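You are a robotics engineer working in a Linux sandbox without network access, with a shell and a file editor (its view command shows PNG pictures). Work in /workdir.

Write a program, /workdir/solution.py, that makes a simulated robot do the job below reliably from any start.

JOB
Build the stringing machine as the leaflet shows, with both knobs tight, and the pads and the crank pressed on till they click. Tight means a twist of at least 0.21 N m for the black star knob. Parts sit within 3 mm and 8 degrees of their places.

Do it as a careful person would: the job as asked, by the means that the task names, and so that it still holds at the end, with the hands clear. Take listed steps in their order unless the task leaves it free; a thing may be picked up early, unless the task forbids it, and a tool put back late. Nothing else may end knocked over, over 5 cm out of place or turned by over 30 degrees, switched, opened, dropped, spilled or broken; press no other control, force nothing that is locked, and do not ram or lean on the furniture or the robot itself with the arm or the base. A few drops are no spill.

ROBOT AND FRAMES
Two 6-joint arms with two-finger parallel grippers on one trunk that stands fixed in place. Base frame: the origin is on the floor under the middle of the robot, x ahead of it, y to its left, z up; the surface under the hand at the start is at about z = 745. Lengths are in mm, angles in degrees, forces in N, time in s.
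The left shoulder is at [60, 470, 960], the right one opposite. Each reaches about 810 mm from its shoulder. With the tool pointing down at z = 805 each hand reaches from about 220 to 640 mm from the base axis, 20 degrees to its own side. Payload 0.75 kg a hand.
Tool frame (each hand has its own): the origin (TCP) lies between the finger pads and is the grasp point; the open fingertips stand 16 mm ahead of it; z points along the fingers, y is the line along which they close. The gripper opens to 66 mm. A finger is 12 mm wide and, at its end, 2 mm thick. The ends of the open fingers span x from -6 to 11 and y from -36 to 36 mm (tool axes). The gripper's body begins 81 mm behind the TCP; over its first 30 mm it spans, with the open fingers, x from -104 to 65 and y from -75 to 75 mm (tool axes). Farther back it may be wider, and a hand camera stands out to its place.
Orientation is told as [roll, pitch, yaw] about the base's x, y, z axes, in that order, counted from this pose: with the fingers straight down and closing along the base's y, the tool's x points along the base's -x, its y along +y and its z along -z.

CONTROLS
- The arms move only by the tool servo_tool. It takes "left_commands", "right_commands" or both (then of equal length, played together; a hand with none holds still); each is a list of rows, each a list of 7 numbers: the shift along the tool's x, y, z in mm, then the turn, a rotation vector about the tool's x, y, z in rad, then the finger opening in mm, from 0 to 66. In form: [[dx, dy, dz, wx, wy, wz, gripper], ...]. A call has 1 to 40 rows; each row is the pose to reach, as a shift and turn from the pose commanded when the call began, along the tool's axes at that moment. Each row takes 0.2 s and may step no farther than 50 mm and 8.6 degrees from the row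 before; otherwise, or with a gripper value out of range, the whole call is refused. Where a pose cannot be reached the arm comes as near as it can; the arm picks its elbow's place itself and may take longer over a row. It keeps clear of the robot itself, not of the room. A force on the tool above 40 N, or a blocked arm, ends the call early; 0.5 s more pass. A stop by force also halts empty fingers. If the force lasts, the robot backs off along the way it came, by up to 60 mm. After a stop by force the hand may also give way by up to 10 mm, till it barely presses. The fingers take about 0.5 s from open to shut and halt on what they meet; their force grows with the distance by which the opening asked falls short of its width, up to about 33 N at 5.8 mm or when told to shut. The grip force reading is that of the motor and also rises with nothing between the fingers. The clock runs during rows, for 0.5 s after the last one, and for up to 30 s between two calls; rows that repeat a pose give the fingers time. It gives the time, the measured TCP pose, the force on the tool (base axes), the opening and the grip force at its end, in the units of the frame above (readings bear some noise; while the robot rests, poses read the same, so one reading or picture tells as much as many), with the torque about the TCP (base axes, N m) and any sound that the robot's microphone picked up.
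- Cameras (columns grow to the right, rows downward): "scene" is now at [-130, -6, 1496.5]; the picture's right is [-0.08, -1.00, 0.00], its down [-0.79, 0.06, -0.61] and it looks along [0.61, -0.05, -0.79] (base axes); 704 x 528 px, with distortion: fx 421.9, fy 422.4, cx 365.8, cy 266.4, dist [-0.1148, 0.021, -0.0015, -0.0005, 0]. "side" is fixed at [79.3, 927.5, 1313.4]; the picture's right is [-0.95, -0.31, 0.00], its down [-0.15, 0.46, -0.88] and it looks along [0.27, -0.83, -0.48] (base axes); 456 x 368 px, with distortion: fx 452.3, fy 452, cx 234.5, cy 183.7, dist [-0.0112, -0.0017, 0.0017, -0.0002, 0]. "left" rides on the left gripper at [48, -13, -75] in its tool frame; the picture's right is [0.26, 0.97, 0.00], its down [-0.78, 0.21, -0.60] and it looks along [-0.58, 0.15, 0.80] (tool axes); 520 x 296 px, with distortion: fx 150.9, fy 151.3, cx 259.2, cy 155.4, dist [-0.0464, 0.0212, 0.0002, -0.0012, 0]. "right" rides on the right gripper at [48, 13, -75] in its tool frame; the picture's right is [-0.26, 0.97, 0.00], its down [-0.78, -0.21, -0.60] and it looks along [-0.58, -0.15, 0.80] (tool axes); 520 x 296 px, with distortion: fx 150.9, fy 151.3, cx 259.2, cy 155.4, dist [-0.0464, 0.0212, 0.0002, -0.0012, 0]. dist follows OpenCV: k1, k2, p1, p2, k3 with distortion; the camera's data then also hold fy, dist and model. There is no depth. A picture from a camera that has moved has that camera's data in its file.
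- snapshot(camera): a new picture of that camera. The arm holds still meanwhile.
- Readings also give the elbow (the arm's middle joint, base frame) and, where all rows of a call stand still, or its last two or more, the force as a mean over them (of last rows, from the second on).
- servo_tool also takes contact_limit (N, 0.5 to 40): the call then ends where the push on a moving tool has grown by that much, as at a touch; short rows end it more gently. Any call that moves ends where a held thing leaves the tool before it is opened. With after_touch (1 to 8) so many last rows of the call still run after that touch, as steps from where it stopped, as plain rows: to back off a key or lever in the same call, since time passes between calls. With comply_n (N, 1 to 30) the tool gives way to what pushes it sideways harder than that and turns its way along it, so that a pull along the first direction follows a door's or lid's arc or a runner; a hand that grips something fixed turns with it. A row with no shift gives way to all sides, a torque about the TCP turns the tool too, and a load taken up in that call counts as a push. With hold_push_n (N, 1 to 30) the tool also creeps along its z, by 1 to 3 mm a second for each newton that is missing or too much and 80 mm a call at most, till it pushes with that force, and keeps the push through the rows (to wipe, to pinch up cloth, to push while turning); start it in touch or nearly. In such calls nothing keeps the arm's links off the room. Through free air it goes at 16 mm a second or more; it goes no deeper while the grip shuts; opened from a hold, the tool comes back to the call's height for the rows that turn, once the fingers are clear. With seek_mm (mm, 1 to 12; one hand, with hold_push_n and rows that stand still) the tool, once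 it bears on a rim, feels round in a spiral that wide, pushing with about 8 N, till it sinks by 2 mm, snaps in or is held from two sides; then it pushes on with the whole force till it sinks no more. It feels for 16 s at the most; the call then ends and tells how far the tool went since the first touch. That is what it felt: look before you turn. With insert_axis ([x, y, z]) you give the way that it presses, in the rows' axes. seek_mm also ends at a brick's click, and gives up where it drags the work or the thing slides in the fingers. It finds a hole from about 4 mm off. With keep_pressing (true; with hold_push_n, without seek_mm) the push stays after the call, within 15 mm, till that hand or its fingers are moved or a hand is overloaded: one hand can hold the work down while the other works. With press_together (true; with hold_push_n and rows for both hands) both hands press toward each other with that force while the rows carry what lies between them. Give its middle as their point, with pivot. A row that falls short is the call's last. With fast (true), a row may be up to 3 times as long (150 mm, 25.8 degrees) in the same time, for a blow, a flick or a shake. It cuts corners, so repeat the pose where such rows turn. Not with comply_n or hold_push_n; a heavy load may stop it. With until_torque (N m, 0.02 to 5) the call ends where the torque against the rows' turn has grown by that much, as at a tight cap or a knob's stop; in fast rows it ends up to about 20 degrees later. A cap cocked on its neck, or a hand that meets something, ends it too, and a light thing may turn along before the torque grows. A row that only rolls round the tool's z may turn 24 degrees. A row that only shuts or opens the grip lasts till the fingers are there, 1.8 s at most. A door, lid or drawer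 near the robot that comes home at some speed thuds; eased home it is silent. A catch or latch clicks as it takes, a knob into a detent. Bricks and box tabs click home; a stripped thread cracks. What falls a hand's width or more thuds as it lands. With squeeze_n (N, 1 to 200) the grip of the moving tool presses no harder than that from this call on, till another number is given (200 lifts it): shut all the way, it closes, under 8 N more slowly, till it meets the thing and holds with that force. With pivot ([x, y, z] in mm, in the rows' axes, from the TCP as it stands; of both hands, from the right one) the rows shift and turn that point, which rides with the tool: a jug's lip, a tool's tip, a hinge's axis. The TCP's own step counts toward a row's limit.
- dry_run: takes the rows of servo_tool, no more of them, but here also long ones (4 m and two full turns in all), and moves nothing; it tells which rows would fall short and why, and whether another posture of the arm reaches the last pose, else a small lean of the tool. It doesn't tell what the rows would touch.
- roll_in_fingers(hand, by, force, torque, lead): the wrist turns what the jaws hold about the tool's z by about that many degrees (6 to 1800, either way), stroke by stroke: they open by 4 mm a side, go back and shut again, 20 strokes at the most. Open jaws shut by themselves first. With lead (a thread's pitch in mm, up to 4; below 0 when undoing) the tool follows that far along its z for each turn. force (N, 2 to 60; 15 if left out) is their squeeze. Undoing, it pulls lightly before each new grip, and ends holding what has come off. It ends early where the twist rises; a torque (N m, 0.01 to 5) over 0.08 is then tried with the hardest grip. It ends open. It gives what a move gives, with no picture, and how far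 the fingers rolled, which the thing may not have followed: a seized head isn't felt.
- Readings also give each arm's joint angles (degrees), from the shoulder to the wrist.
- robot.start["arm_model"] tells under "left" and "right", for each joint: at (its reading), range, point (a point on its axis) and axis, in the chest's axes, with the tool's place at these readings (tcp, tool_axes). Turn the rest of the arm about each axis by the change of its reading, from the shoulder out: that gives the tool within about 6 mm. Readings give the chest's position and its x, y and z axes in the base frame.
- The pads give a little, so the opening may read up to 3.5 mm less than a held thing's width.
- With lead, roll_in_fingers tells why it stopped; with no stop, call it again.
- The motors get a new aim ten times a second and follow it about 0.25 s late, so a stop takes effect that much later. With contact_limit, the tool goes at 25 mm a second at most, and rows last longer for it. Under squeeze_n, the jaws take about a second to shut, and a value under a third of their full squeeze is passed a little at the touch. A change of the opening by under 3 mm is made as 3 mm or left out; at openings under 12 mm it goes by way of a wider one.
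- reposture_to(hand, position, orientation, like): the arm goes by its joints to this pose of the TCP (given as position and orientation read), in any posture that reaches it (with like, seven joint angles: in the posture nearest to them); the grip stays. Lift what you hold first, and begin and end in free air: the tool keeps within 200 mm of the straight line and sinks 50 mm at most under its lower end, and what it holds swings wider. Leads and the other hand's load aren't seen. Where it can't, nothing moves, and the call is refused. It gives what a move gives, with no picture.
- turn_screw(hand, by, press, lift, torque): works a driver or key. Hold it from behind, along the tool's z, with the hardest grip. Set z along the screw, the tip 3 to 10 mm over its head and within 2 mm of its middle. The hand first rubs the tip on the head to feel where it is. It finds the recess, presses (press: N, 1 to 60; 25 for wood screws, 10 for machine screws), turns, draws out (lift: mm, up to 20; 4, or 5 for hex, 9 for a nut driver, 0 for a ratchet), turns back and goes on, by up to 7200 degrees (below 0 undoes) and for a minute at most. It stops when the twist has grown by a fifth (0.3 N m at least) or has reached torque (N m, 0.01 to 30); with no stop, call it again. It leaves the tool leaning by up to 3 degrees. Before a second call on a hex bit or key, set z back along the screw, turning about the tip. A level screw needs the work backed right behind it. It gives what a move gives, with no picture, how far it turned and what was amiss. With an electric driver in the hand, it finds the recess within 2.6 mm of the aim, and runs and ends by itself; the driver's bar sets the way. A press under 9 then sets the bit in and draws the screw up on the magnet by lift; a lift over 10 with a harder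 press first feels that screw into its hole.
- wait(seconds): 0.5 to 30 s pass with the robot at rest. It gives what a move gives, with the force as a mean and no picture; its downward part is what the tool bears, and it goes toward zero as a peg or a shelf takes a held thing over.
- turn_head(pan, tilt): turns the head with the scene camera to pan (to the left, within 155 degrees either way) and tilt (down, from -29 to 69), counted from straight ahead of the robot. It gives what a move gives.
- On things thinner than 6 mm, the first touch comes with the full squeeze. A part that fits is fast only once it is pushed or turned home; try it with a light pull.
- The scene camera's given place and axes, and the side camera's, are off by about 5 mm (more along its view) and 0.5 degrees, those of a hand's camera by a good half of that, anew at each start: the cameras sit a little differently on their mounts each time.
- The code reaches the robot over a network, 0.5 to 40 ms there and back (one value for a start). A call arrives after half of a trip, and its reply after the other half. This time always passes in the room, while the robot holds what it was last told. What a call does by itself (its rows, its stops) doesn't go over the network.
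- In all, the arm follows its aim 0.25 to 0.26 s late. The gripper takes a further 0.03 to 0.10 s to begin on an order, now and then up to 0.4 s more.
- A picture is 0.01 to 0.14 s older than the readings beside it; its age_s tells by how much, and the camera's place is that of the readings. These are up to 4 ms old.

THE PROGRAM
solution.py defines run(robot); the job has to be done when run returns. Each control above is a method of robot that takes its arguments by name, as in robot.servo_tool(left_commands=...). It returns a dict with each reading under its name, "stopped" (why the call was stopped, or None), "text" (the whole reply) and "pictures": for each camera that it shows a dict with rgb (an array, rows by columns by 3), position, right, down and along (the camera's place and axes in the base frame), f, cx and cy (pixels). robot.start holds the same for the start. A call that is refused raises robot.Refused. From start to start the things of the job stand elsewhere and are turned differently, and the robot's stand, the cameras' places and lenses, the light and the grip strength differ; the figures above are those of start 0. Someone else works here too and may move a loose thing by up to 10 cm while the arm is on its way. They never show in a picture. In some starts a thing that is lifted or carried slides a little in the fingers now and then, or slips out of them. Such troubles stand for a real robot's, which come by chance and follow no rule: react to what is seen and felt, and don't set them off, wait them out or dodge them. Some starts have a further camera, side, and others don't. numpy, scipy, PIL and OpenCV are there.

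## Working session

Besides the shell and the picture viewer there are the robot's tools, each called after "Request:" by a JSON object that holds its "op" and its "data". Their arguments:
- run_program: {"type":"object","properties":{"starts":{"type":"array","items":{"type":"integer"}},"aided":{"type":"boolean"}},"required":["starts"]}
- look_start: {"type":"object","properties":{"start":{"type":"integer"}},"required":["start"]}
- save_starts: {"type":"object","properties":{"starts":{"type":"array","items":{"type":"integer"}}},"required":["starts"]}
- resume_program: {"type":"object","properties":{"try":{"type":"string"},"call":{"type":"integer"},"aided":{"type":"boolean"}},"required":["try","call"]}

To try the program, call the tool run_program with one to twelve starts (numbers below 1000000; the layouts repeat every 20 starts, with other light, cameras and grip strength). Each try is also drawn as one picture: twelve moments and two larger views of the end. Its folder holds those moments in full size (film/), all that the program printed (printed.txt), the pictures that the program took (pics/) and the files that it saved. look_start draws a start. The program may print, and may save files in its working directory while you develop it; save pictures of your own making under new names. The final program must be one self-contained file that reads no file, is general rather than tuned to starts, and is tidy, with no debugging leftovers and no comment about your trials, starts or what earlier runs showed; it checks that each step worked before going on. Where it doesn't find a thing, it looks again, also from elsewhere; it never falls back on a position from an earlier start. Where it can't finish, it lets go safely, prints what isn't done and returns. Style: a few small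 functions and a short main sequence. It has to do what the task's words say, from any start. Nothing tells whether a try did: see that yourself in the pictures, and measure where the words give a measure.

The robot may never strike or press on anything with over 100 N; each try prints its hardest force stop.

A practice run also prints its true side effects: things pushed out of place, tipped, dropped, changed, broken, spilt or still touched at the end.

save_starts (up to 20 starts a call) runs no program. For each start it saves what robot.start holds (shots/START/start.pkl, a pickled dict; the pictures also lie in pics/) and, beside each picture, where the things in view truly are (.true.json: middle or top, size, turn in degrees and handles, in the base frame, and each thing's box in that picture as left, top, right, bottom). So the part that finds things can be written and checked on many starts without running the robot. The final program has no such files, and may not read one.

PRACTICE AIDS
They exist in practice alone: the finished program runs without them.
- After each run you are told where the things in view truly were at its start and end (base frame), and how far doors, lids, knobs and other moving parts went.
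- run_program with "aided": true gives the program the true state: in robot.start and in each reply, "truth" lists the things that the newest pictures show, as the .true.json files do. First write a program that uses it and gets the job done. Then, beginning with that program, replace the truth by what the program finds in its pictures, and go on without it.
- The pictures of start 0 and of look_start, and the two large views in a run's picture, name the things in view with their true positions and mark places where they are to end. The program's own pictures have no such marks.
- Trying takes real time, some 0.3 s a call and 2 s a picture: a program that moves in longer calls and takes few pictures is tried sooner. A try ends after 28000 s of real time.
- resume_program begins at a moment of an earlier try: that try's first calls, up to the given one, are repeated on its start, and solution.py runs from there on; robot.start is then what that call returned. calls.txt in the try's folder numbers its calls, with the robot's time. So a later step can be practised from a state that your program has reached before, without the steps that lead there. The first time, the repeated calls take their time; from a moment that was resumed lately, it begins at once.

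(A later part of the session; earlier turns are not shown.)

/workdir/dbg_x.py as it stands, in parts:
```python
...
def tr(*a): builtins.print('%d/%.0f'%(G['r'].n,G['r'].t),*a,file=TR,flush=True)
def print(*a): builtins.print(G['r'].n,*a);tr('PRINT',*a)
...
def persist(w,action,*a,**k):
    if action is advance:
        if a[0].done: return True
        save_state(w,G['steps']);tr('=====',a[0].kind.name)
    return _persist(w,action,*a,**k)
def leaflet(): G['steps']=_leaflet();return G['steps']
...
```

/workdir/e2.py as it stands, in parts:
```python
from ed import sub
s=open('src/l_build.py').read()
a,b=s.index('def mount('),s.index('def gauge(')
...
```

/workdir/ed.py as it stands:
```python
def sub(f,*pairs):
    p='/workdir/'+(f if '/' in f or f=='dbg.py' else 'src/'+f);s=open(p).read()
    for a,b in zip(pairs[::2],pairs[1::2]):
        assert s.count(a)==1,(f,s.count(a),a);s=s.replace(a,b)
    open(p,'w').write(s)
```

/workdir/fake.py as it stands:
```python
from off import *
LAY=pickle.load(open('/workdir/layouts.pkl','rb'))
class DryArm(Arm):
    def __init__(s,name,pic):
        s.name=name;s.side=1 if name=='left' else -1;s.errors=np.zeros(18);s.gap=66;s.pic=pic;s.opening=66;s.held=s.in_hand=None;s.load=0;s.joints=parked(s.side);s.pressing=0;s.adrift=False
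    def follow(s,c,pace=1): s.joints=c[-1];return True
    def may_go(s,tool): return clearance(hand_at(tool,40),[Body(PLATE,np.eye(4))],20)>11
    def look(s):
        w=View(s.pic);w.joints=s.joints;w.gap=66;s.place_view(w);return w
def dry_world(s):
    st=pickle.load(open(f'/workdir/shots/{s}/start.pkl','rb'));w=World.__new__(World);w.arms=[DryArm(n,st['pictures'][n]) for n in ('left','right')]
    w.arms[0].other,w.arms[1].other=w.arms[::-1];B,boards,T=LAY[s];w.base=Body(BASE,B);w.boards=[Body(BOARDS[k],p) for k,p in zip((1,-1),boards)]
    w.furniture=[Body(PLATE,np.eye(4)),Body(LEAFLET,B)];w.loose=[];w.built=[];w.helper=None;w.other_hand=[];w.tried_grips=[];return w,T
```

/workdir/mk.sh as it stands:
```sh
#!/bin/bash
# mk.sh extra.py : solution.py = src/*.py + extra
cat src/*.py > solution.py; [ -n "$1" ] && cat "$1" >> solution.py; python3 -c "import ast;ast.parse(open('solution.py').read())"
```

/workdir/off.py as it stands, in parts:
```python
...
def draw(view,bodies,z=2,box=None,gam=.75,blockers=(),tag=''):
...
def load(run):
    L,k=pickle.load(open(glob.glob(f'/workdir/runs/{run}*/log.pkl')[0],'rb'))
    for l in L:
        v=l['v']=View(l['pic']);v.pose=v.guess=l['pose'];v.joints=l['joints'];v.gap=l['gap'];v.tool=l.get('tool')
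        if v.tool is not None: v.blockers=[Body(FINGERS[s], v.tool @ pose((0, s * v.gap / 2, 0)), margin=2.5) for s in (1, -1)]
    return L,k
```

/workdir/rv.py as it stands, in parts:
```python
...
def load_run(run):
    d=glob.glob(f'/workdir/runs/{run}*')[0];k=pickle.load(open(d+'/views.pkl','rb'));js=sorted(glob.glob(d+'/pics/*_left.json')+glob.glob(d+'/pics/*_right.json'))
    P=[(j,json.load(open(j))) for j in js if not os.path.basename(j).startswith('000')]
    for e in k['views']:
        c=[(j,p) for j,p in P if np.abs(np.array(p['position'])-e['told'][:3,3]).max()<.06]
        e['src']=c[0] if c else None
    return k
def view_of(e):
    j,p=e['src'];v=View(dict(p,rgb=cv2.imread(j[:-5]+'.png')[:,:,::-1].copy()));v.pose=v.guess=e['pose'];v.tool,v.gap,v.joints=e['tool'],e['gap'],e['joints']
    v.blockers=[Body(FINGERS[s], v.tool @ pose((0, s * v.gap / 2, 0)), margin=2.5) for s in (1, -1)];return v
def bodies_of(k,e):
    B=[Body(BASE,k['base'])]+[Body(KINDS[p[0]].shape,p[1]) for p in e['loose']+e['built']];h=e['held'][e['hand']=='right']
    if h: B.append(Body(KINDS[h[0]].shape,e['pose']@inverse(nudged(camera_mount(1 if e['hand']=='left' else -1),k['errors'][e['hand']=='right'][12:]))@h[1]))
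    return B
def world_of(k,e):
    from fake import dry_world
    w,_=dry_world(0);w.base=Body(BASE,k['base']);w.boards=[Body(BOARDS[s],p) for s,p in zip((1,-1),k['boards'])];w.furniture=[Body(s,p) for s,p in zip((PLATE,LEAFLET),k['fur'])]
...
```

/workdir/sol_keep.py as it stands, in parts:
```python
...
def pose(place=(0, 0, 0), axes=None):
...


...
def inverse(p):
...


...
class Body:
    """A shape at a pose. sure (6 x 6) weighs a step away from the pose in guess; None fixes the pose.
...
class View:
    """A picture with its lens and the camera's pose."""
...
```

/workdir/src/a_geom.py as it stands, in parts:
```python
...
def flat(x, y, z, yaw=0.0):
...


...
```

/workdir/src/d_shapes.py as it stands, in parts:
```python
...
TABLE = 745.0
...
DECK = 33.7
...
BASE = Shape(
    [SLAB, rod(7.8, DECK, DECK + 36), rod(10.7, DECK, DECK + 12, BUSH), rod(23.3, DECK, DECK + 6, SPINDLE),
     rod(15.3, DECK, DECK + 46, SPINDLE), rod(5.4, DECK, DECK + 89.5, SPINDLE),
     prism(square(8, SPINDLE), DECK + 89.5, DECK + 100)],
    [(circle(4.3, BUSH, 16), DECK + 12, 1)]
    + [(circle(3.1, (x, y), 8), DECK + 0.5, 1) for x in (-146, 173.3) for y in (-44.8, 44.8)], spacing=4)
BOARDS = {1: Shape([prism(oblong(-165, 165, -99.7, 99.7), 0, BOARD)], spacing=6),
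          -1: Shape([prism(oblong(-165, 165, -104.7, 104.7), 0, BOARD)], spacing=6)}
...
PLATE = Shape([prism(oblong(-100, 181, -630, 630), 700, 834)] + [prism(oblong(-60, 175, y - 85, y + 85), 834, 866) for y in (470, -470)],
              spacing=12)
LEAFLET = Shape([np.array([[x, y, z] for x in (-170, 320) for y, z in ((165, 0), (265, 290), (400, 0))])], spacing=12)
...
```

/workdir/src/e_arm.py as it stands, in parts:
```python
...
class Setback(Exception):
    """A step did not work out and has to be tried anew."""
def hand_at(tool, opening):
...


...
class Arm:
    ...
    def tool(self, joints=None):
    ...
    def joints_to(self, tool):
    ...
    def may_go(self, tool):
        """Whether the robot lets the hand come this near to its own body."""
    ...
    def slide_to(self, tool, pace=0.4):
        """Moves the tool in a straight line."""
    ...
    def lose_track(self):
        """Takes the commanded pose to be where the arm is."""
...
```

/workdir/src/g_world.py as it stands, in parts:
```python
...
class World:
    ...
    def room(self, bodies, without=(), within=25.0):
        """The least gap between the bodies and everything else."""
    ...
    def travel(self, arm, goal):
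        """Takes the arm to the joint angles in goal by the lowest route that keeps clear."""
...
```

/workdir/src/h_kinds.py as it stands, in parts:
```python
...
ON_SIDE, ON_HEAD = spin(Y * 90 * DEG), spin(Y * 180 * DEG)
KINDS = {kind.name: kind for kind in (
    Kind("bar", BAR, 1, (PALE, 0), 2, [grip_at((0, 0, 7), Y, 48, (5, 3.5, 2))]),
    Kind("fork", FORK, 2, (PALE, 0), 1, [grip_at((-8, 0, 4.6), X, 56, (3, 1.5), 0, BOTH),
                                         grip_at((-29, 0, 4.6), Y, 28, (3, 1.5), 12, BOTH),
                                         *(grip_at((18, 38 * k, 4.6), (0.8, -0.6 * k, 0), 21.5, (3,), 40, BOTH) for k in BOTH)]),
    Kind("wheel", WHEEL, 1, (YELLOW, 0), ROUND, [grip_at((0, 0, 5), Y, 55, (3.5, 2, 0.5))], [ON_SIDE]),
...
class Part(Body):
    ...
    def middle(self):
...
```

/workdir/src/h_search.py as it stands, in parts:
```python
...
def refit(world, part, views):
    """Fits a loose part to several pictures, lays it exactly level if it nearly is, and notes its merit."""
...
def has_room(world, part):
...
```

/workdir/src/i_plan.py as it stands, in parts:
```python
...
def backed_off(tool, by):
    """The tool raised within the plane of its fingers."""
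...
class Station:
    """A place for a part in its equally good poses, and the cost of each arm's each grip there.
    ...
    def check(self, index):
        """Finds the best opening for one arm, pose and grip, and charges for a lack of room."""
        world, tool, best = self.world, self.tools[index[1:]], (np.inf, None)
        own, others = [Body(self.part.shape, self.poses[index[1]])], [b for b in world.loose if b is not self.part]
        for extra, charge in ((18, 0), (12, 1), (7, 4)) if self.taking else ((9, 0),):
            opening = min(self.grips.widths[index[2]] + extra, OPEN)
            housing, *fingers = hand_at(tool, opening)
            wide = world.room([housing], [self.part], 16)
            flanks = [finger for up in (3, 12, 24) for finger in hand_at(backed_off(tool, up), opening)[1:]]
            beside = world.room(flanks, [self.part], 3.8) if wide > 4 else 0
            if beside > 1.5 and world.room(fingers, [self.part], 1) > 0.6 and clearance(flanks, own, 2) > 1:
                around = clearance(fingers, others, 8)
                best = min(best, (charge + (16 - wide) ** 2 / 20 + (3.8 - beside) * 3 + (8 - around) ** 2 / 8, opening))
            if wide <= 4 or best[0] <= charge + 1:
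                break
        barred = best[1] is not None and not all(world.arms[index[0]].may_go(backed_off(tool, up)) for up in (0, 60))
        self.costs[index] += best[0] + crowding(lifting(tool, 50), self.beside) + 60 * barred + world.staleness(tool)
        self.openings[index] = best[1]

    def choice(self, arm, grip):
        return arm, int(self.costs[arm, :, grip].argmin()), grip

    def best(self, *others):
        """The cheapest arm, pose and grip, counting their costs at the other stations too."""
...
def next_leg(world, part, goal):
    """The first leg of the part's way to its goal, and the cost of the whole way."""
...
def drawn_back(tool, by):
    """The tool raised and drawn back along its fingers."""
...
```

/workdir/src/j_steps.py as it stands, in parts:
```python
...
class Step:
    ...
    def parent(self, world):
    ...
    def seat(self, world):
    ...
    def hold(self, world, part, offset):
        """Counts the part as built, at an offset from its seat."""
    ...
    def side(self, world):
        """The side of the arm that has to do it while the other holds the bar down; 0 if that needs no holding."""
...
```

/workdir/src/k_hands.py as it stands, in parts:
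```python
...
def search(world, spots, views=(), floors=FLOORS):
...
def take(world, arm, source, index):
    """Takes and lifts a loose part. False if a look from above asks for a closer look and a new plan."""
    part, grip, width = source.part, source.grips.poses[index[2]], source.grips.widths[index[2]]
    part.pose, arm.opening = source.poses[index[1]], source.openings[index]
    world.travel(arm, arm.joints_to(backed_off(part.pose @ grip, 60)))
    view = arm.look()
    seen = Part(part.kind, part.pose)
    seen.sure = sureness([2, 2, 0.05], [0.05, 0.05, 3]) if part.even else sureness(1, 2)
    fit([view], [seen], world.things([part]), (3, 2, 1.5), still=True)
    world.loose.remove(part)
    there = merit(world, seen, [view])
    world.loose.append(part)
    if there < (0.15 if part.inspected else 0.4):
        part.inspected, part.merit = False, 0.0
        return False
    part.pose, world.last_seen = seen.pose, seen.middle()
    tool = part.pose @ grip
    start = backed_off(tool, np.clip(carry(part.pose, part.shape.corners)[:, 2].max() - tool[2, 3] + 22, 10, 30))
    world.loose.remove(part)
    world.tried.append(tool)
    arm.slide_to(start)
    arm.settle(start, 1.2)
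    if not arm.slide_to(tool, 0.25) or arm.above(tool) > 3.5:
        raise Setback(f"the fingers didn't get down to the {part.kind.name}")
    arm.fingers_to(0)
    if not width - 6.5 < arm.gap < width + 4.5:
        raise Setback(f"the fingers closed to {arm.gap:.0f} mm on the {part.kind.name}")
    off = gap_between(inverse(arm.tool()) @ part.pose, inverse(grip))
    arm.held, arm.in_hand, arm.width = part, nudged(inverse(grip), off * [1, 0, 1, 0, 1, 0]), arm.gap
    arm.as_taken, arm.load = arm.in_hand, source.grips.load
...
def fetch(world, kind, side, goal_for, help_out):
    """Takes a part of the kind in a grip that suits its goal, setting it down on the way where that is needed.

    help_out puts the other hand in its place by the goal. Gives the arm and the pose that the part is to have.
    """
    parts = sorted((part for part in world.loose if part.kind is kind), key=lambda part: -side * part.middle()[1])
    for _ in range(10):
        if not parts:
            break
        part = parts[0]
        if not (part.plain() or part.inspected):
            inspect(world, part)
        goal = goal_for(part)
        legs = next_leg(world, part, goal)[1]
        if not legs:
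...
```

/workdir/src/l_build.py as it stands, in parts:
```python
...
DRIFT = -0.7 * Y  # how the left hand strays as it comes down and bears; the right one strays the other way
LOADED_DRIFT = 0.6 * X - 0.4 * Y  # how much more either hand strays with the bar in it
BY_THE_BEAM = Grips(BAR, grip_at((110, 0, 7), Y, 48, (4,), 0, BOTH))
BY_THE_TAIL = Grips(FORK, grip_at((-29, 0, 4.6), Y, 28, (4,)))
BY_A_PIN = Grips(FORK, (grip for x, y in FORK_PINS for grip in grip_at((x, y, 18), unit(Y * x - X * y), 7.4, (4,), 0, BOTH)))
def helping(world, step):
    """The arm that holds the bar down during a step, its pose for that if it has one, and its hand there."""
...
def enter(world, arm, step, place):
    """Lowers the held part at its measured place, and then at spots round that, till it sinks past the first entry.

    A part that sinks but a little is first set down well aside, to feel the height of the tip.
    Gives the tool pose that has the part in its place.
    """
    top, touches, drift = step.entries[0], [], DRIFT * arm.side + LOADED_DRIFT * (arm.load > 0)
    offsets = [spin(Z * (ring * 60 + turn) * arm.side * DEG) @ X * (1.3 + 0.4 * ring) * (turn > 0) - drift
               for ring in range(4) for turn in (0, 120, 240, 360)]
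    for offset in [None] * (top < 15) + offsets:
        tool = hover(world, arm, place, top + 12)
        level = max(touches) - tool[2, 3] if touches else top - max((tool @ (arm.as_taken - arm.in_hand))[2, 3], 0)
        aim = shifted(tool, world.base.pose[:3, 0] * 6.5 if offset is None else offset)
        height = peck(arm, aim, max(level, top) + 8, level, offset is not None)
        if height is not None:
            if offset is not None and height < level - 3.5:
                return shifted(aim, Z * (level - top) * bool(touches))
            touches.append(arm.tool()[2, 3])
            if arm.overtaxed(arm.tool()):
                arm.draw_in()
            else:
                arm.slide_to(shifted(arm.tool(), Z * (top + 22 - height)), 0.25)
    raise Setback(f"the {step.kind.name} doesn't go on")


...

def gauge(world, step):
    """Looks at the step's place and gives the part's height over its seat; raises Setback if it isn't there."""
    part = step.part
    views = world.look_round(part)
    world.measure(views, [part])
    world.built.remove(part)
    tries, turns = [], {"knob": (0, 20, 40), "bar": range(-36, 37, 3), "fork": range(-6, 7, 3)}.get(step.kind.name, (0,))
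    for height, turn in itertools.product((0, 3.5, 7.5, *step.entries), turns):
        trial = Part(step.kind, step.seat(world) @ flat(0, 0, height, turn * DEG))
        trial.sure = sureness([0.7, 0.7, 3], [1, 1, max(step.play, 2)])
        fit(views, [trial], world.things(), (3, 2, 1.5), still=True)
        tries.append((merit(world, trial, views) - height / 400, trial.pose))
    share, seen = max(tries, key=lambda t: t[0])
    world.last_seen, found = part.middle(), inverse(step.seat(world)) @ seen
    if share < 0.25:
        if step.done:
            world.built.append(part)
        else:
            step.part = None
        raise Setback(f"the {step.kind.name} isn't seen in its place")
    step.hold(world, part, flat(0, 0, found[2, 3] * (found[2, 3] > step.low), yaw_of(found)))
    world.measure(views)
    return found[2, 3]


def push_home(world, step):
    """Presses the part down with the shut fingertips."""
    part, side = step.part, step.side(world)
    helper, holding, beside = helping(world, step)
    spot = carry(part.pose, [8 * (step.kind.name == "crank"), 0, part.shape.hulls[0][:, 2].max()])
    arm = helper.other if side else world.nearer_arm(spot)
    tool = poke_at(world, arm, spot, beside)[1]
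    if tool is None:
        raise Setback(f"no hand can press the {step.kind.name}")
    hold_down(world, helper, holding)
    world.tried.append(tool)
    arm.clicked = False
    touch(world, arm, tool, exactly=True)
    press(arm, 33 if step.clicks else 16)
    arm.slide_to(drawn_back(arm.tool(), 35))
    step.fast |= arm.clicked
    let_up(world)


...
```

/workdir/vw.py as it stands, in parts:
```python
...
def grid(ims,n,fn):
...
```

```bash
cd /workdir && cat > t44.py <<'E'
import glob,re,collections,numpy as np
rows=[]
for f in sorted(glob.glob('runs/0[45]*/trace.txt')):
    run=f.split('/')[1]
    if int(run[:3])<44 or run[:3]=='057': continue
    kind=None;cur=[]
    for l in open(f):
        m=re.search(r'===== (\w+)',l)
        if m: kind=m.group(1);cur=[]
        if ' take ' in l: cur=[]
        m=re.search(r'  peck (.*) lean (\d+) .* lv \S+ (\S+)$',l)
        if m:
            mv=re.search(r'moved \[.*?\]/(\d+)',l)
            cur.append((int(m.group(2)),m.group(3),int(mv.group(1)) if mv else 0))
        if (' lower ' in l or 'PRINT' in l) and cur:
            rows.append((kind,cur[0][0],len(cur),' lower ' in l,max(c[2] for c in cur),run));cur=[]
by=collections.defaultdict(list)
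for k,le,n,ok,mv,run in rows: by[k,le>36].append((n,ok,mv,run))
for k in sorted(by):
    v=by[k];c=collections.Counter(n for n,*_ in v)
    print(k,len(v),'mean %.2f'%np.mean([n for n,*_ in v]),sorted(c.items()),'swung',sum(mv>4 for _,_,mv,_ in v),[ (r,n) for n,ok,mv,r in v if n>6])
E
python t44.py
```

```text
('bar', False) 100 mean 3.46 [(1, 53), (2, 23), (3, 3), (4, 1), (5, 1), (6, 5), (8, 2), (12, 2), (15, 1), (16, 9)] swung 20 [('048_start66', 16), ('048_start66', 16), ('048_start66', 16), ('048_start66', 16), ('048_start66', 16), ('048_start66', 16), ('048_start66', 16), ('048_start66', 16), ('048_start71', 16), ('048_start71', 15), ('049_start66', 8), ('051_start86', 8), ('052_start91', 12), ('056_start136', 12)]
('bar', True) 4 mean 2.50 [(2, 3), (4, 1)] swung 4 []
('crank', False) 63 mean 1.57 [(1, 49), (2, 9), (3, 2), (6, 1), (10, 2)] swung 0 [('049_start78', 10), ('055_start124', 10)]
('drum', False) 67 mean 1.01 [(1, 66), (2, 1)] swung 0 []
('fork', False) 132 mean 1.15 [(1, 128), (2, 2), (4, 1), (16, 1)] swung 1 [('052_start94', 16)]
('knob', False) 126 mean 1.79 [(1, 95), (2, 15), (3, 7), (5, 2), (6, 3), (12, 3), (16, 1)] swung 0 [('048_start64', 12), ('051_start84', 16), ('052_start93', 12), ('055_start124', 12)]
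('knob', True) 3 mean 6.33 [(1, 1), (6, 1), (12, 1)] swung 0 [('049_start80', 12)]
('pad', False) 187 mean 1.41 [(1, 134), (2, 40), (3, 9), (4, 3), (10, 1)] swung 0 [('049_start78', 10)]
('pad', True) 75 mean 3.01 [(1, 36), (2, 16), (3, 13), (4, 1), (6, 2), (7, 1), (16, 6)] swung 4 [('048_start67', 16), ('051_start77', 16), ('051_start87', 16), ('051_start87', 16), ('051_start88', 7), ('052_start101', 16), ('052_start96', 16)]
('pin', False) 48 mean 1.77 [(1, 32), (2, 13), (3, 1), (8, 1), (16, 1)] swung 0 [('048_start71', 16), ('050_start77', 8)]
('pin', True) 19 mean 1.11 [(1, 17), (2, 2)] swung 0 []
('ring', False) 81 mean 2.30 [(1, 53), (2, 20), (3, 1), (6, 1), (12, 3), (16, 3)] swung 1 [('048_start66', 12), ('048_start66', 16), ('048_start66', 12), ('048_start66', 16), ('048_start66', 16), ('048_start66', 12)]
('ring', True) 5 mean 1.40 [(1, 3), (2, 2)] swung 1 []
('tower', False) 130 mean 1.02 [(1, 128), (2, 1), (3, 1)] swung 0 []
('tower', True) 5 mean 1.00 [(1, 5)] swung 0 []
('wheel', False) 68 mean 1.03 [(1, 66), (2, 2)] swung 0 []
```

```bash
cd /workdir && cat > t45.py <<'E'
from rv import *
import sys
k=load_run('059_start201');e=[e for e in k['views'] if e['n']>850][0]
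def mk(at):
    w=world_of(k,e);w.tried=[];w.last_seen=None
    w.loose=[p for p in w.loose if p.kind.name!='pad']
    steps=leaflet()
    for s,p in zip(steps,w.built): s.part=p
    s=[s for s in steps if s.kind.name=='pad']
    print([ (p.kind.name,p.middle().round()) for p in w.built][-4:])
    q=Part(KINDS['pad'],s[2].seat(w));w.built.append(q)
    p=Part(KINDS['pad'],at);w.loose.append(p);return w,p,s[3]
off=k['fur'][0][:3,3]*[1,1,0];print(off)
at=pose(np.array([430,-50,798.7])+off,ON_HEAD)
w,p,step=mk(at)
helper,holding,beside=helping(w,step)
goal=Station(w,p,step.seat(w),35,False,step.side(w),beside)
cost,legs=next_leg(w,p,goal)
print(cost,[(l[2],l[3]) for l in legs])
src,tg,hand,grip=legs[0];idx=src.choice(hand,grip);tool=src.tools[idx[1:]];arm=w.arms[hand];arm.opening=src.openings[idx]
print(tool.round(2),arm.opening)
for up in range(0,130,10): print(up,round(w.room(hand_at(backed_off(tool,up),arm.opening),[p],28),1),round(w.room(hand_at(drawn_back(tool,up),arm.opening),[p],28),1))
try: w.travel(arm,arm.joints_to(backed_off(tool,60)));print('ok')
except Setback as t: print(t)
E
python t45.py
```

```text
[ 4.7  -7.71  0.  ]
[('pad', array([419., -87., 869.])), ('fork', array([ 488., -123.,  861.])), ('pad', array([559., -92., 869.])), ('fork', array([494., 160., 861.]))]
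29.942519059432758 [(0, 71), (0, 93)]
[[  0.56  -0.5    0.66 424.96]
 [ -0.32  -0.87  -0.38 -52.08]
 [  0.77  -0.    -0.64 794.52]
 [  0.     0.     0.     1.  ]] 36
0 5.9 5.9
10 10.8 12.8
20 7.2 12.7
30 3.7 11.9
40 -0.3 10.4
50 -2.0 10.5
60 -1.1 12.5
70 0.4 13.2
80 1.7 16.8
90 3.7 20.7
100 6.8 23.9
110 13.6 28
120 21.8 28
the left arm has no clear way
```

```bash
cd /workdir && python - <<'E'
import cv2,numpy as np,json
ims=[]
for n in (764,777,786,792,800,808,817,824,831,843,854,862,872,880):
    f=f'runs/058_start201/pics/{n}_right.png';im=cv2.imread(f)[50:190,200:320];im=(255*(im/255.)**.6).astype(np.uint8);im=cv2.resize(im,None,fx=2.5,fy=2.5,interpolation=cv2.INTER_CUBIC);cv2.putText(im,str(n),(4,14),0,.5,(0,255,255),1);ims.append(im)
    j=json.load(open(f[:-3]+'json'));print(n,j['position'],np.round(j['along'],3))
ims.append(np.zeros_like(ims[0]))
cv2.imwrite('v/mont.png',np.vstack([np.hstack(ims[i:i+5]) for i in range(0,15,5)]))
E
```

```text
764 [327.4, -481.3, 924.2] [ 0.262  0.338 -0.904]
777 [317.6, -495.4, 911.0] [-0.116  0.251 -0.961]
786 [403.2, -179.8, 924.7] [ 0.127  0.988 -0.092]
792 [404.9, -181.3, 924.7] [ 0.126  0.987 -0.096]
800 [404.9, -180.7, 923.0] [ 0.126  0.988 -0.088]
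808 [406.6, -181.0, 923.2] [ 0.125  0.988 -0.096]
817 [405.9, -179.4, 922.3] [ 0.127  0.987 -0.095]
824 [405.9, -180.3, 922.3] [ 0.13   0.987 -0.096]
831 [406.2, -180.1, 922.5] [ 0.127  0.987 -0.096]
843 [405.6, -178.6, 923.3] [ 0.121  0.988 -0.094]
854 [405.5, -178.7, 923.4] [ 0.127  0.988 -0.092]
862 [407.2, -178.7, 921.5] [ 0.128  0.987 -0.095]
872 [404.8, -178.6, 924.5] [ 0.13   0.988 -0.09 ]
880 [406.7, -180.6, 921.3] [ 0.127  0.988 -0.091]
```

View /workdir/v/mont.png

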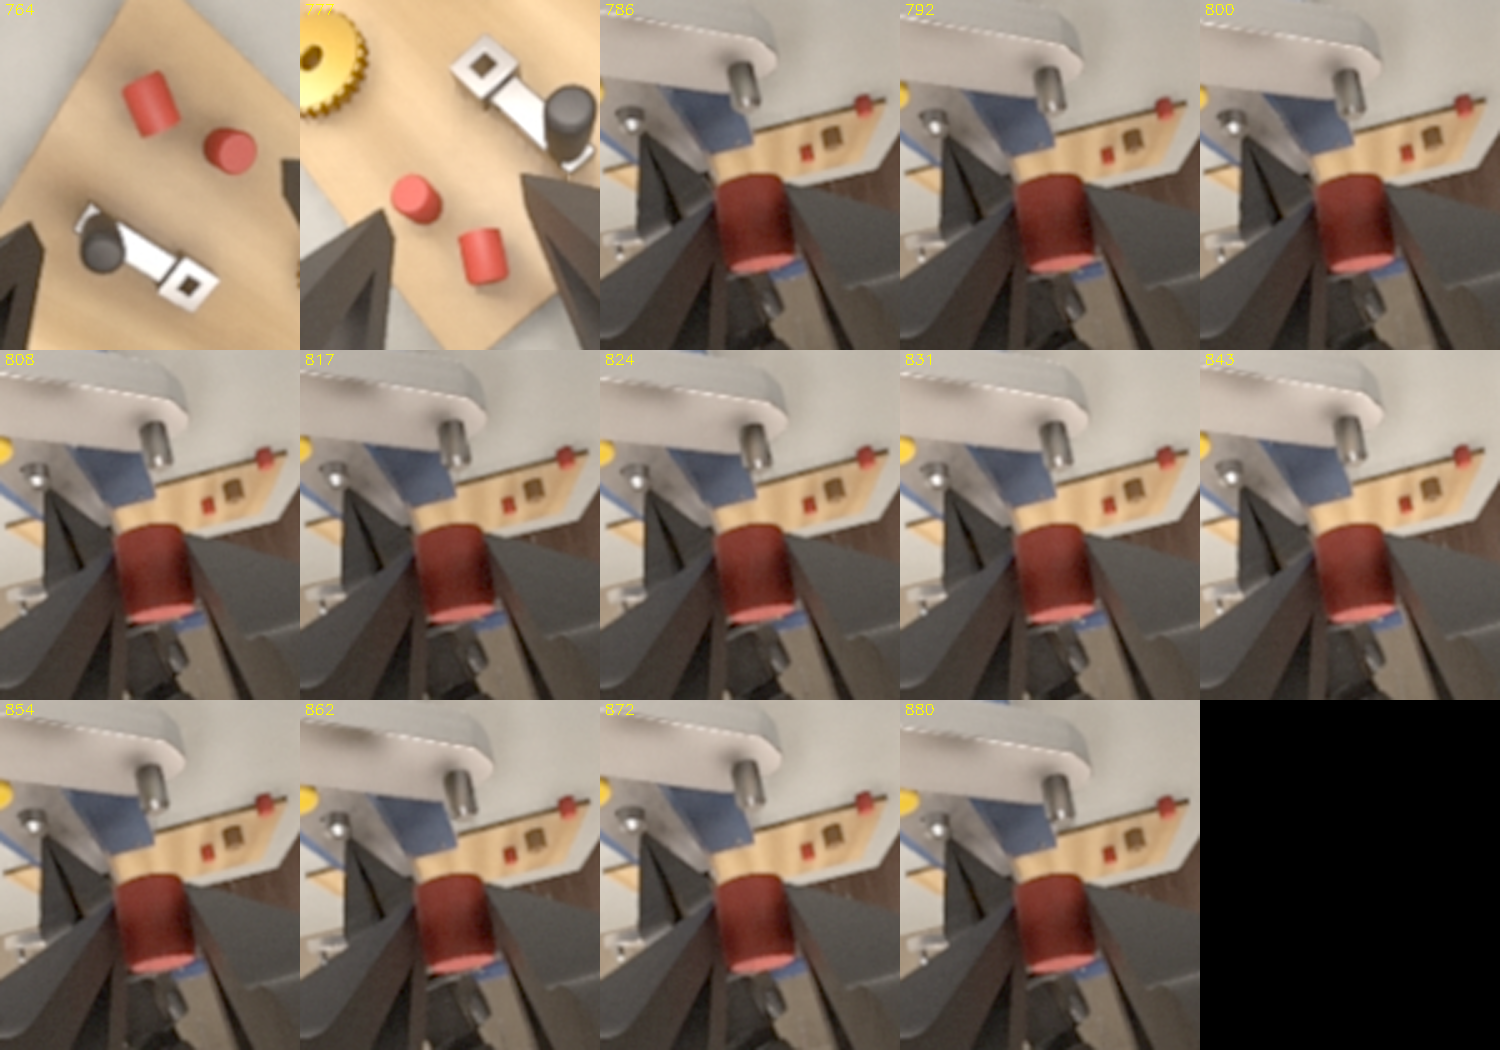

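```bash
cd /workdir && cat > t46.py <<'E'
from rv import *
k=load_run('059_start201')
E=[e for e in k['views'] if 700<=e['n']<=740 and e['src']]
for e in E:
    j,p=e['src'];print(e['n'],j.split('/')[-1],p['position'],np.round(p['along'],3),e['held'][1] and e['held'][1][1][:3,3].round(1))
ims=[draw(view_of(e),bodies_of(k,e),3,(180,40,340,200),tag='%d %s'%(e['n'],e['hand'])) for e in E]
e=[e for e in E if e['held'][1]][0]
for n in (786,880):
    f=f'runs/058_start201/pics/{n}_right.png';p=json.load(open(f[:-3]+'json'));v=View(dict(p,rgb=cv2.imread(f)[:,:,::-1].copy()))
    ims.append(draw(v,[],3,(180,40,340,200),tag='058 %d'%n))
grid(ims,3,'v/rv.png')
E
python t46.py
```

```text
707 766_right.json [315.2, -483.4, 915.1] [-0.11  0.12 -0.99] None
714 774_right.json [399.5, -176.5, 922.1] [ 0.15  0.98 -0.09] [10.9 -0.2 12.8]
720 780_right.json [397.9, -177.6, 906.0] [0.15 0.99 0.04] [10.2  0.2 16.4]
728 788_right.json [396.2, -177.7, 920.6] [ 0.15  0.98 -0.09] [10.8 -0.1 13.2]
735 795_right.json [394.5, -177.0, 906.5] [0.17 0.98 0.05] [11.1  0.  13.5]
```

View /workdir/v/rv.png

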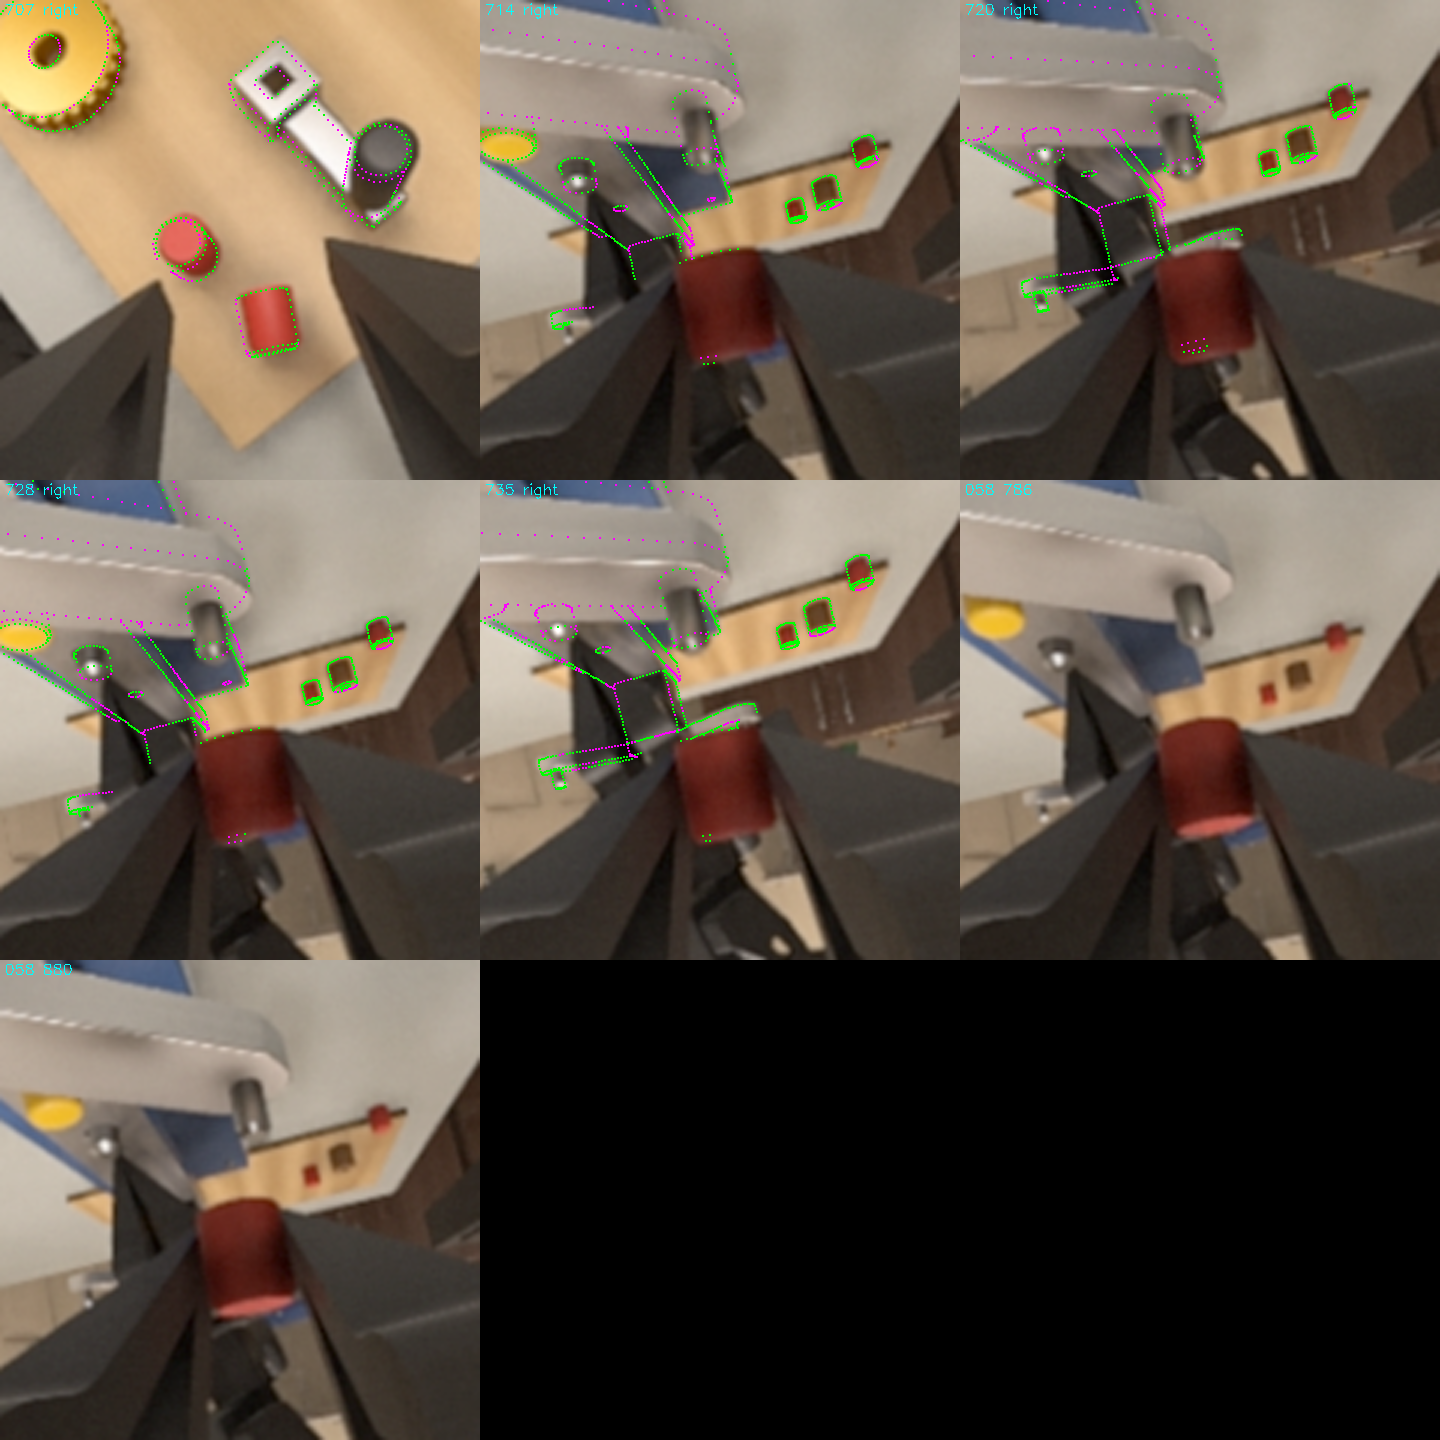

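```bash
cd /workdir && cat ed.py && python - <<'E'
from ed import sub
sub('src/i_plan.py','''        barred = best[1] is not None and not all(world.arms[index[0]].may_go(backed_off(tool, up)) for up in (0, 60))
''','''        barred = best[1] is not None and not self.open_above(world.arms[index[0]], tool, best[1])
''','''    def choice(self, arm, grip):
''','''    def open_above(self, arm, tool, opening):
        """Whether the hand can come down to the tool pose and rise from it."""
        way = [body for up in (24, 36, 48, 60) for body in hand_at(backed_off(tool, up), opening)]
        return (not self.taking or self.world.room(way, [self.part], 4) > 3) and all(arm.may_go(backed_off(tool, up)) for up in (0, 60))

    def choice(self, arm, grip):
''')
sub('src/k_hands.py','''    world.travel(arm, arm.joints_to(backed_off(part.pose @ grip, 60)))
''','''    world.tried.append(part.pose @ grip)
    world.travel(arm, arm.joints_to(backed_off(part.pose @ grip, 60)))
''','''        part.inspected, part.merit = False, 0.0
        return False
''','''        part.inspected, part.merit = False, 0.0
        world.tried.pop()
        return False
''','''    world.tried.append(tool)
    arm.slide_to(start)
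''','''    arm.slide_to(start)
''','''    help_out puts the other hand in its place by the goal. Gives the arm and the pose that the part is to have.
    """
    parts = sorted((part for part in world.loose if part.kind is kind), key=lambda part: -side * part.middle()[1])
''','''    One that lies on the machine comes first. help_out puts the other hand in its place by the goal.
    Gives the arm and the pose that the part is to have.
    """
    parts = sorted((part for part in world.loose if part.kind is kind),
                   key=lambda part: (part.middle()[2] < TABLE + DECK + 6, -side * part.middle()[1]))
''')
sub('src/l_build.py','''    A part that sinks but a little is first set down well aside, to feel the height of the tip.
    Gives the tool pose that has the part in its place.
    """
    top, touches, drift = step.entries[0], [], DRIFT * arm.side + LOADED_DRIFT * (arm.load > 0)
''','''    A part that sinks but a little is first set down well aside, to feel the height of the tip. One that is held
    at a slant is hard to see in the fingers, so it has few tries. Gives the tool pose that has the part in its place.
    """
    top, touches, drift = step.entries[0], [], DRIFT * arm.side + LOADED_DRIFT * (arm.load > 0)
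    rings = 1 if abs(arm.in_hand[2, 2]) < 0.8 and not arm.load else 4
''','for ring in range(4) for turn','for ring in range(rings) for turn','''def gauge(world, step):
''','''def look_beside(world, step, views):
    """Counts a pad as a loose one again if the views show it on its fork beside the pin."""
    starts = [step.parent(world).pose @ flat(*step.at[:3, 3] * [share, share, 1]) for share in (0.82, 0.7, 0.58)]
    part = max((refit(world, Part(step.kind, start), views) for start in starts), key=lambda part: part.merit)
    if part.merit > 0.42 and has_room(world, part):
        world.loose.append(part)


def gauge(world, step):
''','''            step.part = None
        raise Setback(f"the {step.kind.name} isn't seen in its place")
''','''            step.part = None
            if step.kind.name == "pad":
                look_beside(world, step, views)
        raise Setback(f"the {step.kind.name} isn't seen in its place")
''')
E
grep -n "def flat" -A4 src/a_geom.py; cat lib.py; python t45.py; sed -n 826,848p runs/058_start201/calls.txt
```

```text
def sub(f,*pairs):
    p='/workdir/'+(f if '/' in f or f=='dbg.py' else 'src/'+f);s=open(p).read()
    for a,b in zip(pairs[::2],pairs[1::2]):
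        assert s.count(a)==1,(f,s.count(a),a);s=s.replace(a,b)
    open(p,'w').write(s)
36:def flat(x, y, z, yaw=0.0):
37-    return pose((x, y, z), spin(Z * yaw))
38-
39-
40-def inverse(p):
import glob,os
for _f in sorted(glob.glob('/workdir/src/*.py')): exec(compile(open(_f).read(),_f,'exec'))
import pickle,time
np.set_printoptions(precision=2,suppress=True,linewidth=170)
[ 4.7  -7.71  0.  ]
[('pad', array([419., -87., 869.])), ('fork', array([ 488., -123.,  861.])), ('pad', array([559., -92., 869.])), ('fork', array([494., 160., 861.]))]
32.89575566979819 [(0, 44), (0, 93)]
[[ -0.2    0.97   0.17 432.94]
 [  0.74   0.26  -0.62 -51.12]
 [ -0.64   0.    -0.77 798.94]
 [  0.     0.     0.     1.  ]] 36
0 1.2 1.2
10 8.8 9.8
20 10.0 11.6
30 11.2 13.4
40 14.7 15.9
50 11.9 22.2
60 11.3 28
70 9.3 28
80 11.0 28
90 11.0 28
100 14.7 28
110 22.3 28
120 28 28
ok
826 2175.7 s servo_tool
827 2177.4 s servo_tool
828 2179.1 s servo_tool
829 2180.8 s servo_tool
830 2182.5 s servo_tool
831 2184.2 s servo_tool
832 2185.9 s servo_tool
833 2187.7 s servo_tool
834 2189.0 s servo_tool
835 2190.9 s servo_tool
836 2193.2 s servo_tool
837 2195.0 s servo_tool
838 2196.5 s servo_tool
839 2205.1 s servo_tool
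840 2208.8 s servo_tool
841 2212.9 s servo_tool
842 2212.9 s snapshot
843 2218.9 s servo_tool
844 2218.9 s snapshot
845 2227.9 s servo_tool
846 2230.8 s servo_tool
847 2239.5 s servo_tool
848 2242.8 s servo_tool
```

```bash
cd /workdir && cat > t47.py <<'E'
from rv import *
from fake import dry_world
import sys
def load_state(fn):
    w,_=dry_world(0);steps=leaflet();w.tried=[]
    d=pickle.load(open(fn,'rb'));w.base=Body(BASE,d['base']);w.boards=[Body(BOARDS[s],p) for s,p in zip((1,-1),d['boards'])];w.furniture=[Body(s,p) for s,p in zip((PLATE,LEAFLET),d['fur'])];w.last_seen=d['last']
    for a,e in zip(w.arms,d['arms']): a.errors=e['errors']
    for n,p,m,e,i in d['loose']: q=Part(KINDS[n],p);q.merit,q.even,q.inspected=m,e,i;w.loose.append(q)
    for s,(f,dn,p) in zip(steps,d['steps']):
        s.fast,s.done=f,dn
        if p: s.hold(w,Part(s.kind,p[0]),inverse(s.at)@p[1]);s.part.pose=p[0]
    return w,steps
new=Station.open_above;hits=[]
def spy(s,arm,tool,op):
    r=new(s,arm,tool,op)
    if not r and all(arm.may_go(backed_off(tool,up)) for up in (0,60)): hits.append(1)
    return r
old=lambda s,arm,tool,op:all(arm.may_go(backed_off(tool,up)) for up in (0,60))
def plan(w,steps):
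    todo=[s for s in steps if not s.part]
    if not todo:
        out=[];bar=steps[1];forks=[s for s in steps if s.kind.name=='fork']
        return [round(min((Station(w,h.part,h.part.pose,40,True,grips=BY_THE_TAIL) for h in forks),key=lambda s:s.costs.min()).best()[2],1)]
    step=todo[0];side=step.side(w);out=[]
    if step.kind.name=='pin': out.append(Station(w,step.locks.part,step.locks.part.pose,40,True,grips=BY_THE_BEAM).best())
    if step.kind.name=='knob': out.append(Station(w,step.locks.part,step.locks.part.pose,40,True,grips=BY_A_PIN).best())
    parts=sorted((p for p in w.loose if p.kind is step.kind),key=lambda p:-side*p.middle()[1])
    if not parts: return out
    goal=Station(w,parts[0],step.seat(w),step.entries[0]+22,False,side,helping(w,step)[2],swings=range(-30,31,10) if step.kind.name=='bar' else (0,))
    c,legs=next_leg(w,parts[0],goal);return out+[step.kind.name,round(float(c),1),len(legs)]
n=0
for run in sorted(glob.glob('runs/05[56]_start*'))[int(sys.argv[1])::2]:
    for fn in sorted(glob.glob(run+'/state_*.pkl')):
        hits.clear();Station.open_above=spy;a=plan(*load_state(fn));n+=1
        if hits:
            Station.open_above=old;b=plan(*load_state(fn))
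            if a!=b: print(fn,a,b,flush=True)
print(n,'states')
E
(timeout 550 python t47.py 0 > o1.txt 2>&1 &) ; timeout 550 python t47.py 1 > o2.txt 2>&1; sleep 20; cat o1.txt o2.txt
```

```text
155 states
```

```bash
cd /workdir && sleep 30; cat o1.txt; cat > xh.py <<'E'

RESUME=('059_start201',840)
def survey(w):
    steps=G['steps'];load_state(w,steps,'/workdir/runs/059_start201/state_616.pkl')
    for a in w.arms: a.lose_track()
    pad=min((p for p in w.loose if p.kind.name=='pad'),key=lambda p:p.middle()[1]);w.loose.remove(pad)
    s=[s for s in steps if s.kind.name=='pad'][0];s.hold(w,pad,np.eye(4))
_lb=look_beside
def look_beside(w,step,views):
    n=len(w.loose);_lb(w,step,views);tr('look_beside',[(p.middle(),p.merit,p.pose[:3,2]) for p in w.loose[n:]])
def build(w,steps):
    for step in [s for s in steps if s.kind.name=='pad'][:2]:
        w.tried=[];step.done=persist(w,advance,step)
E
cat dbg.py xh.py > dbg_x.py; ./mk.sh dbg_x.py
```

```text
187 states
```

Request:
{"op": "resume_program", "data": {"try": "058_start201", "call": 840, "aided": true}}

```text
start 201: the program ran to its end; ended at 2576 s after 132 calls; force stops 0; side effects: none; picture: runs/060_start201/film.png
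truly, at the start (base frame, mm): white bearing ring middle [271.0, 392.0, 758.0], turned -53.0 degrees; turntable bar middle [339.0, 0.0, 786.0], turned 106.0 degrees; yellow lock pin middle [313.0, 297.0, 775.0], turned 96.0 degrees; black tower middle [435.0, 438.0, 773.0], turned 83.0 degrees; support fork middle [638.0, 312.0, 763.0], turned -84.0 degrees; black tower middle [421.0, -476.0, 776.0], turned -59.0 degrees; support fork middle [597.0, -343.0, 765.0], turned -100.0 degrees; toothed wheel middle [320.0, -325.0, 759.0], turned 44.0 degrees; green string drum middle [435.0, -320.0, 771.0], turned 89.0 degrees; black star knob middle [464.0, 329.0, 765.0], turned 161.0 degrees; red side pad middle [370.0, 296.0, 764.0], turned -42.0 degrees; red side pad middle [309.0, 215.0, 755.0], turned 140.0 degrees; black star knob middle [451.0, -393.0, 765.0], turned 89.0 degrees; red side pad middle [278.0, -507.0, 754.0], turned -39.0 degrees; red side pad middle [311.0, -422.0, 764.0], turned -17.0 degrees; winding crank middle [370.0, -424.0, 774.0], turned -91.0 degrees
truly, at the end (base frame, mm): white bearing ring middle [487.0, 24.0, 785.0], turned 61.0 degrees; turntable bar middle [487.0, 24.0, 832.0], turned 88.0 degrees; yellow lock pin middle [485.0, -35.0, 804.0], turned -76.0 degrees; black tower middle [491.0, 175.0, 827.0], turned 178.0 degrees; support fork middle [491.0, 166.0, 861.0], turned -92.0 degrees; black tower middle [481.0, -126.0, 827.0], turned 178.0 degrees; support fork middle [481.0, -117.0, 861.0], turned 88.0 degrees; toothed wheel middle [320.0, -325.0, 759.0], turned 44.0 degrees; green string drum middle [435.0, -320.0, 771.0], turned 89.0 degrees; black star knob middle [492.0, 174.0, 871.0], turned 122.0 degrees; red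 side pad middle [370.0, 296.0, 764.0], turned -42.0 degrees; red side pad middle [309.0, 215.0, 755.0], turned 140.0 degrees; black star knob middle [482.0, -126.0, 871.0], turned -57.0 degrees; red side pad middle [412.0, -81.0, 870.0], turned -119.0 degrees; red side pad middle [552.0, -86.0, 870.0], turned -47.0 degrees; winding crank middle [370.0, -424.0, 774.0], turned -91.0 degrees
845 trying again: the pad isn't seen in its place
972 not done: pad, pad, wheel, drum, crank
calls 972 robot 2576 s real 237 s MB 132
```

```bash
cd /workdir && grep -v "every row" runs/060_start201/trace.txt | cut -c1-190
```

```text
840/0 ===== pad
845/2220 look_beside [(array([433.5, -93.8, 868.9]), np.float64(0.5693010866969852), array([-0.1,  0. ,  1. ]))]
845/2220 PRINT trying again: the pad isn't seen in its place
855/2265 check_base moved 0.0 [13, 39]
859/2280 gauge fork 0.7 [ 0.4  0.3  0.  -0.  -0.   0.1] m 0.54 T[-0.5 -1.9  0.2] y89 t0
865/2299 inspect pad 0.52 False [431.8 -92.9 872.2] [ 0. -0.  1.] T[ 0.9 -1.8 -2.2] y-133 t0
871/2319 take pad right True merit 0.53 lean 19 open 36 gap 17.1 [431.1 -93.4 871.3]
878/2348   bear left 18.0 F[ 5.2 -7.2 26.2]
884/2364   feel moved [ 0.5  0.7 -2.2]/0 T[ 1.1 -1.8 -0.3] y-120 t1 bar -0.5 lean 20 set [ 0.2 -1.5] end [2.  0.3] lv 11 2.0
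892/2375   peck moved [ 0.5  0.6 -2. ]/0 T[ 0.5 -2.2  0.2] y-120 t1 bar -0.7 lean 20 set [-0.2 -0.2] end [-0.7  1.6] lv 13 -2.8
900/2387   peck moved [ 0.5  0.6 -2.1]/0 T[ 0.5 -2.3 -0.3] y-119 t5 bar -0.5 lean 20 set [-0.3  0.2] end [-2.  3.] lv 13 -5.7
901/2388  lower True [-1.8  3.2  2.5  0.3 -0.5  0.3] F[0.8 2.3 6.7]
906/2397    > heard: snap
906/2397   bear right 3 F[ 1.3  3.2 20.4]
907/2398  press None F[1.1 2.2 7.6]
917/2426 gauge pad 0.3 [ 0.4  0.1  0.  -0.  -0.   0. ] m 0.61 T[-0.2 -2.   1.1] y-118 t0
917/2426 ===== pad
921/2435 gauge fork -0.5 [-0.2  0.3 -0.  -0.  -0.  -0.1] m 0.56 T[-0.9 -2.2  0.3] y89 t0
929/2466   bear left 18.0 F[-0.3  0.5 26.5]
936/2488 take pad right True merit 0.68 lean 20 open 36 gap 16.5 [ 317.1 -429.   764. ]
943/2512   feel moved [-0.   0.3 -0.5]/0 T[ 0.6 -1.6  1.2] y-46 t0 bar -2.1 lean 19 set [-0.1 -0.7] end [2.1 0.7] lv 12 -0.8
954/2528   peck moved [ 0.   0.3 -0.5]/0 T[ 0.3 -2.   0.7] y-47 t0 bar -1.8 lean 19 set [ 0.6 -0. ] end [-0.7  0.6] lv 12 -5.2
955/2529  lower True [-0.4  1.3  2.8  0.  -0.4  0.1] F[4.1 1.7 6.4]
959/2536    > heard: snap
959/2536   bear right 3 F[-6.2 -4.8 14.3]
960/2537  press None F[2.9 2.2 5.2]
970/2565 gauge pad 0.0 [-0.5 -0.2 -0.  -0.  -0.  -0.1] m 0.62 T[-0.6 -2.2  1.1] y-47 t0
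972/2576 PRINT not done: pad, pad, wheel, drum, crank
```

```bash
cd /workdir && python - <<'E'
import glob,os
P=sorted(int(os.path.basename(f).split('_')[0]) for f in glob.glob('runs/058_start201/pics/*.png') if not os.path.basename(f).startswith('000'))
C=[l.split() for l in open('runs/058_start201/calls.txt')]
S=[int(c[0]) for c in C if c[-1]=='snapshot']
print(len(P),len(S));print([(p,s) for p,s in zip(P[::-1],S[::-1]) if 1235<p<1252])
E
ls runs/059_start201/state*
```

```text
297 297
[(1251, 1183), (1249, 1181), (1247, 1179), (1245, 1177), (1243, 1175), (1241, 1173)]
runs/059_start201/state_1070.pkl
runs/059_start201/state_109.pkl
runs/059_start201/state_131.pkl
runs/059_start201/state_196.pkl
runs/059_start201/state_242.pkl
runs/059_start201/state_275.pkl
runs/059_start201/state_318.pkl
runs/059_start201/state_352.pkl
runs/059_start201/state_476.pkl
runs/059_start201/state_616.pkl
runs/059_start201/state_66.pkl
runs/059_start201/state_791.pkl
runs/059_start201/state_837.pkl
runs/059_start201/state_889.pkl
runs/059_start201/state_948.pkl
runs/059_start201/state_973.pkl
runs/059_start201/state_997.pkl
```

```bash
cd /workdir && cat > xh.py <<'E'

RESUME=('059_start201',1175)
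def survey(w):
    steps=G['steps'];load_state(w,steps,'/workdir/runs/059_start201/state_889.pkl')
    for a in w.arms: a.lose_track()
    w.loose=[p for p in w.loose if p.kind.name!='pad']
def build(w,steps):
    for step in [s for s in steps if s.kind.name=='pad'][3:]:
        w.tried=[];step.done=persist(w,advance,step)
E
cat dbg.py xh.py > dbg_x.py; ./mk.sh dbg_x.py
```

```text
(no output)
```

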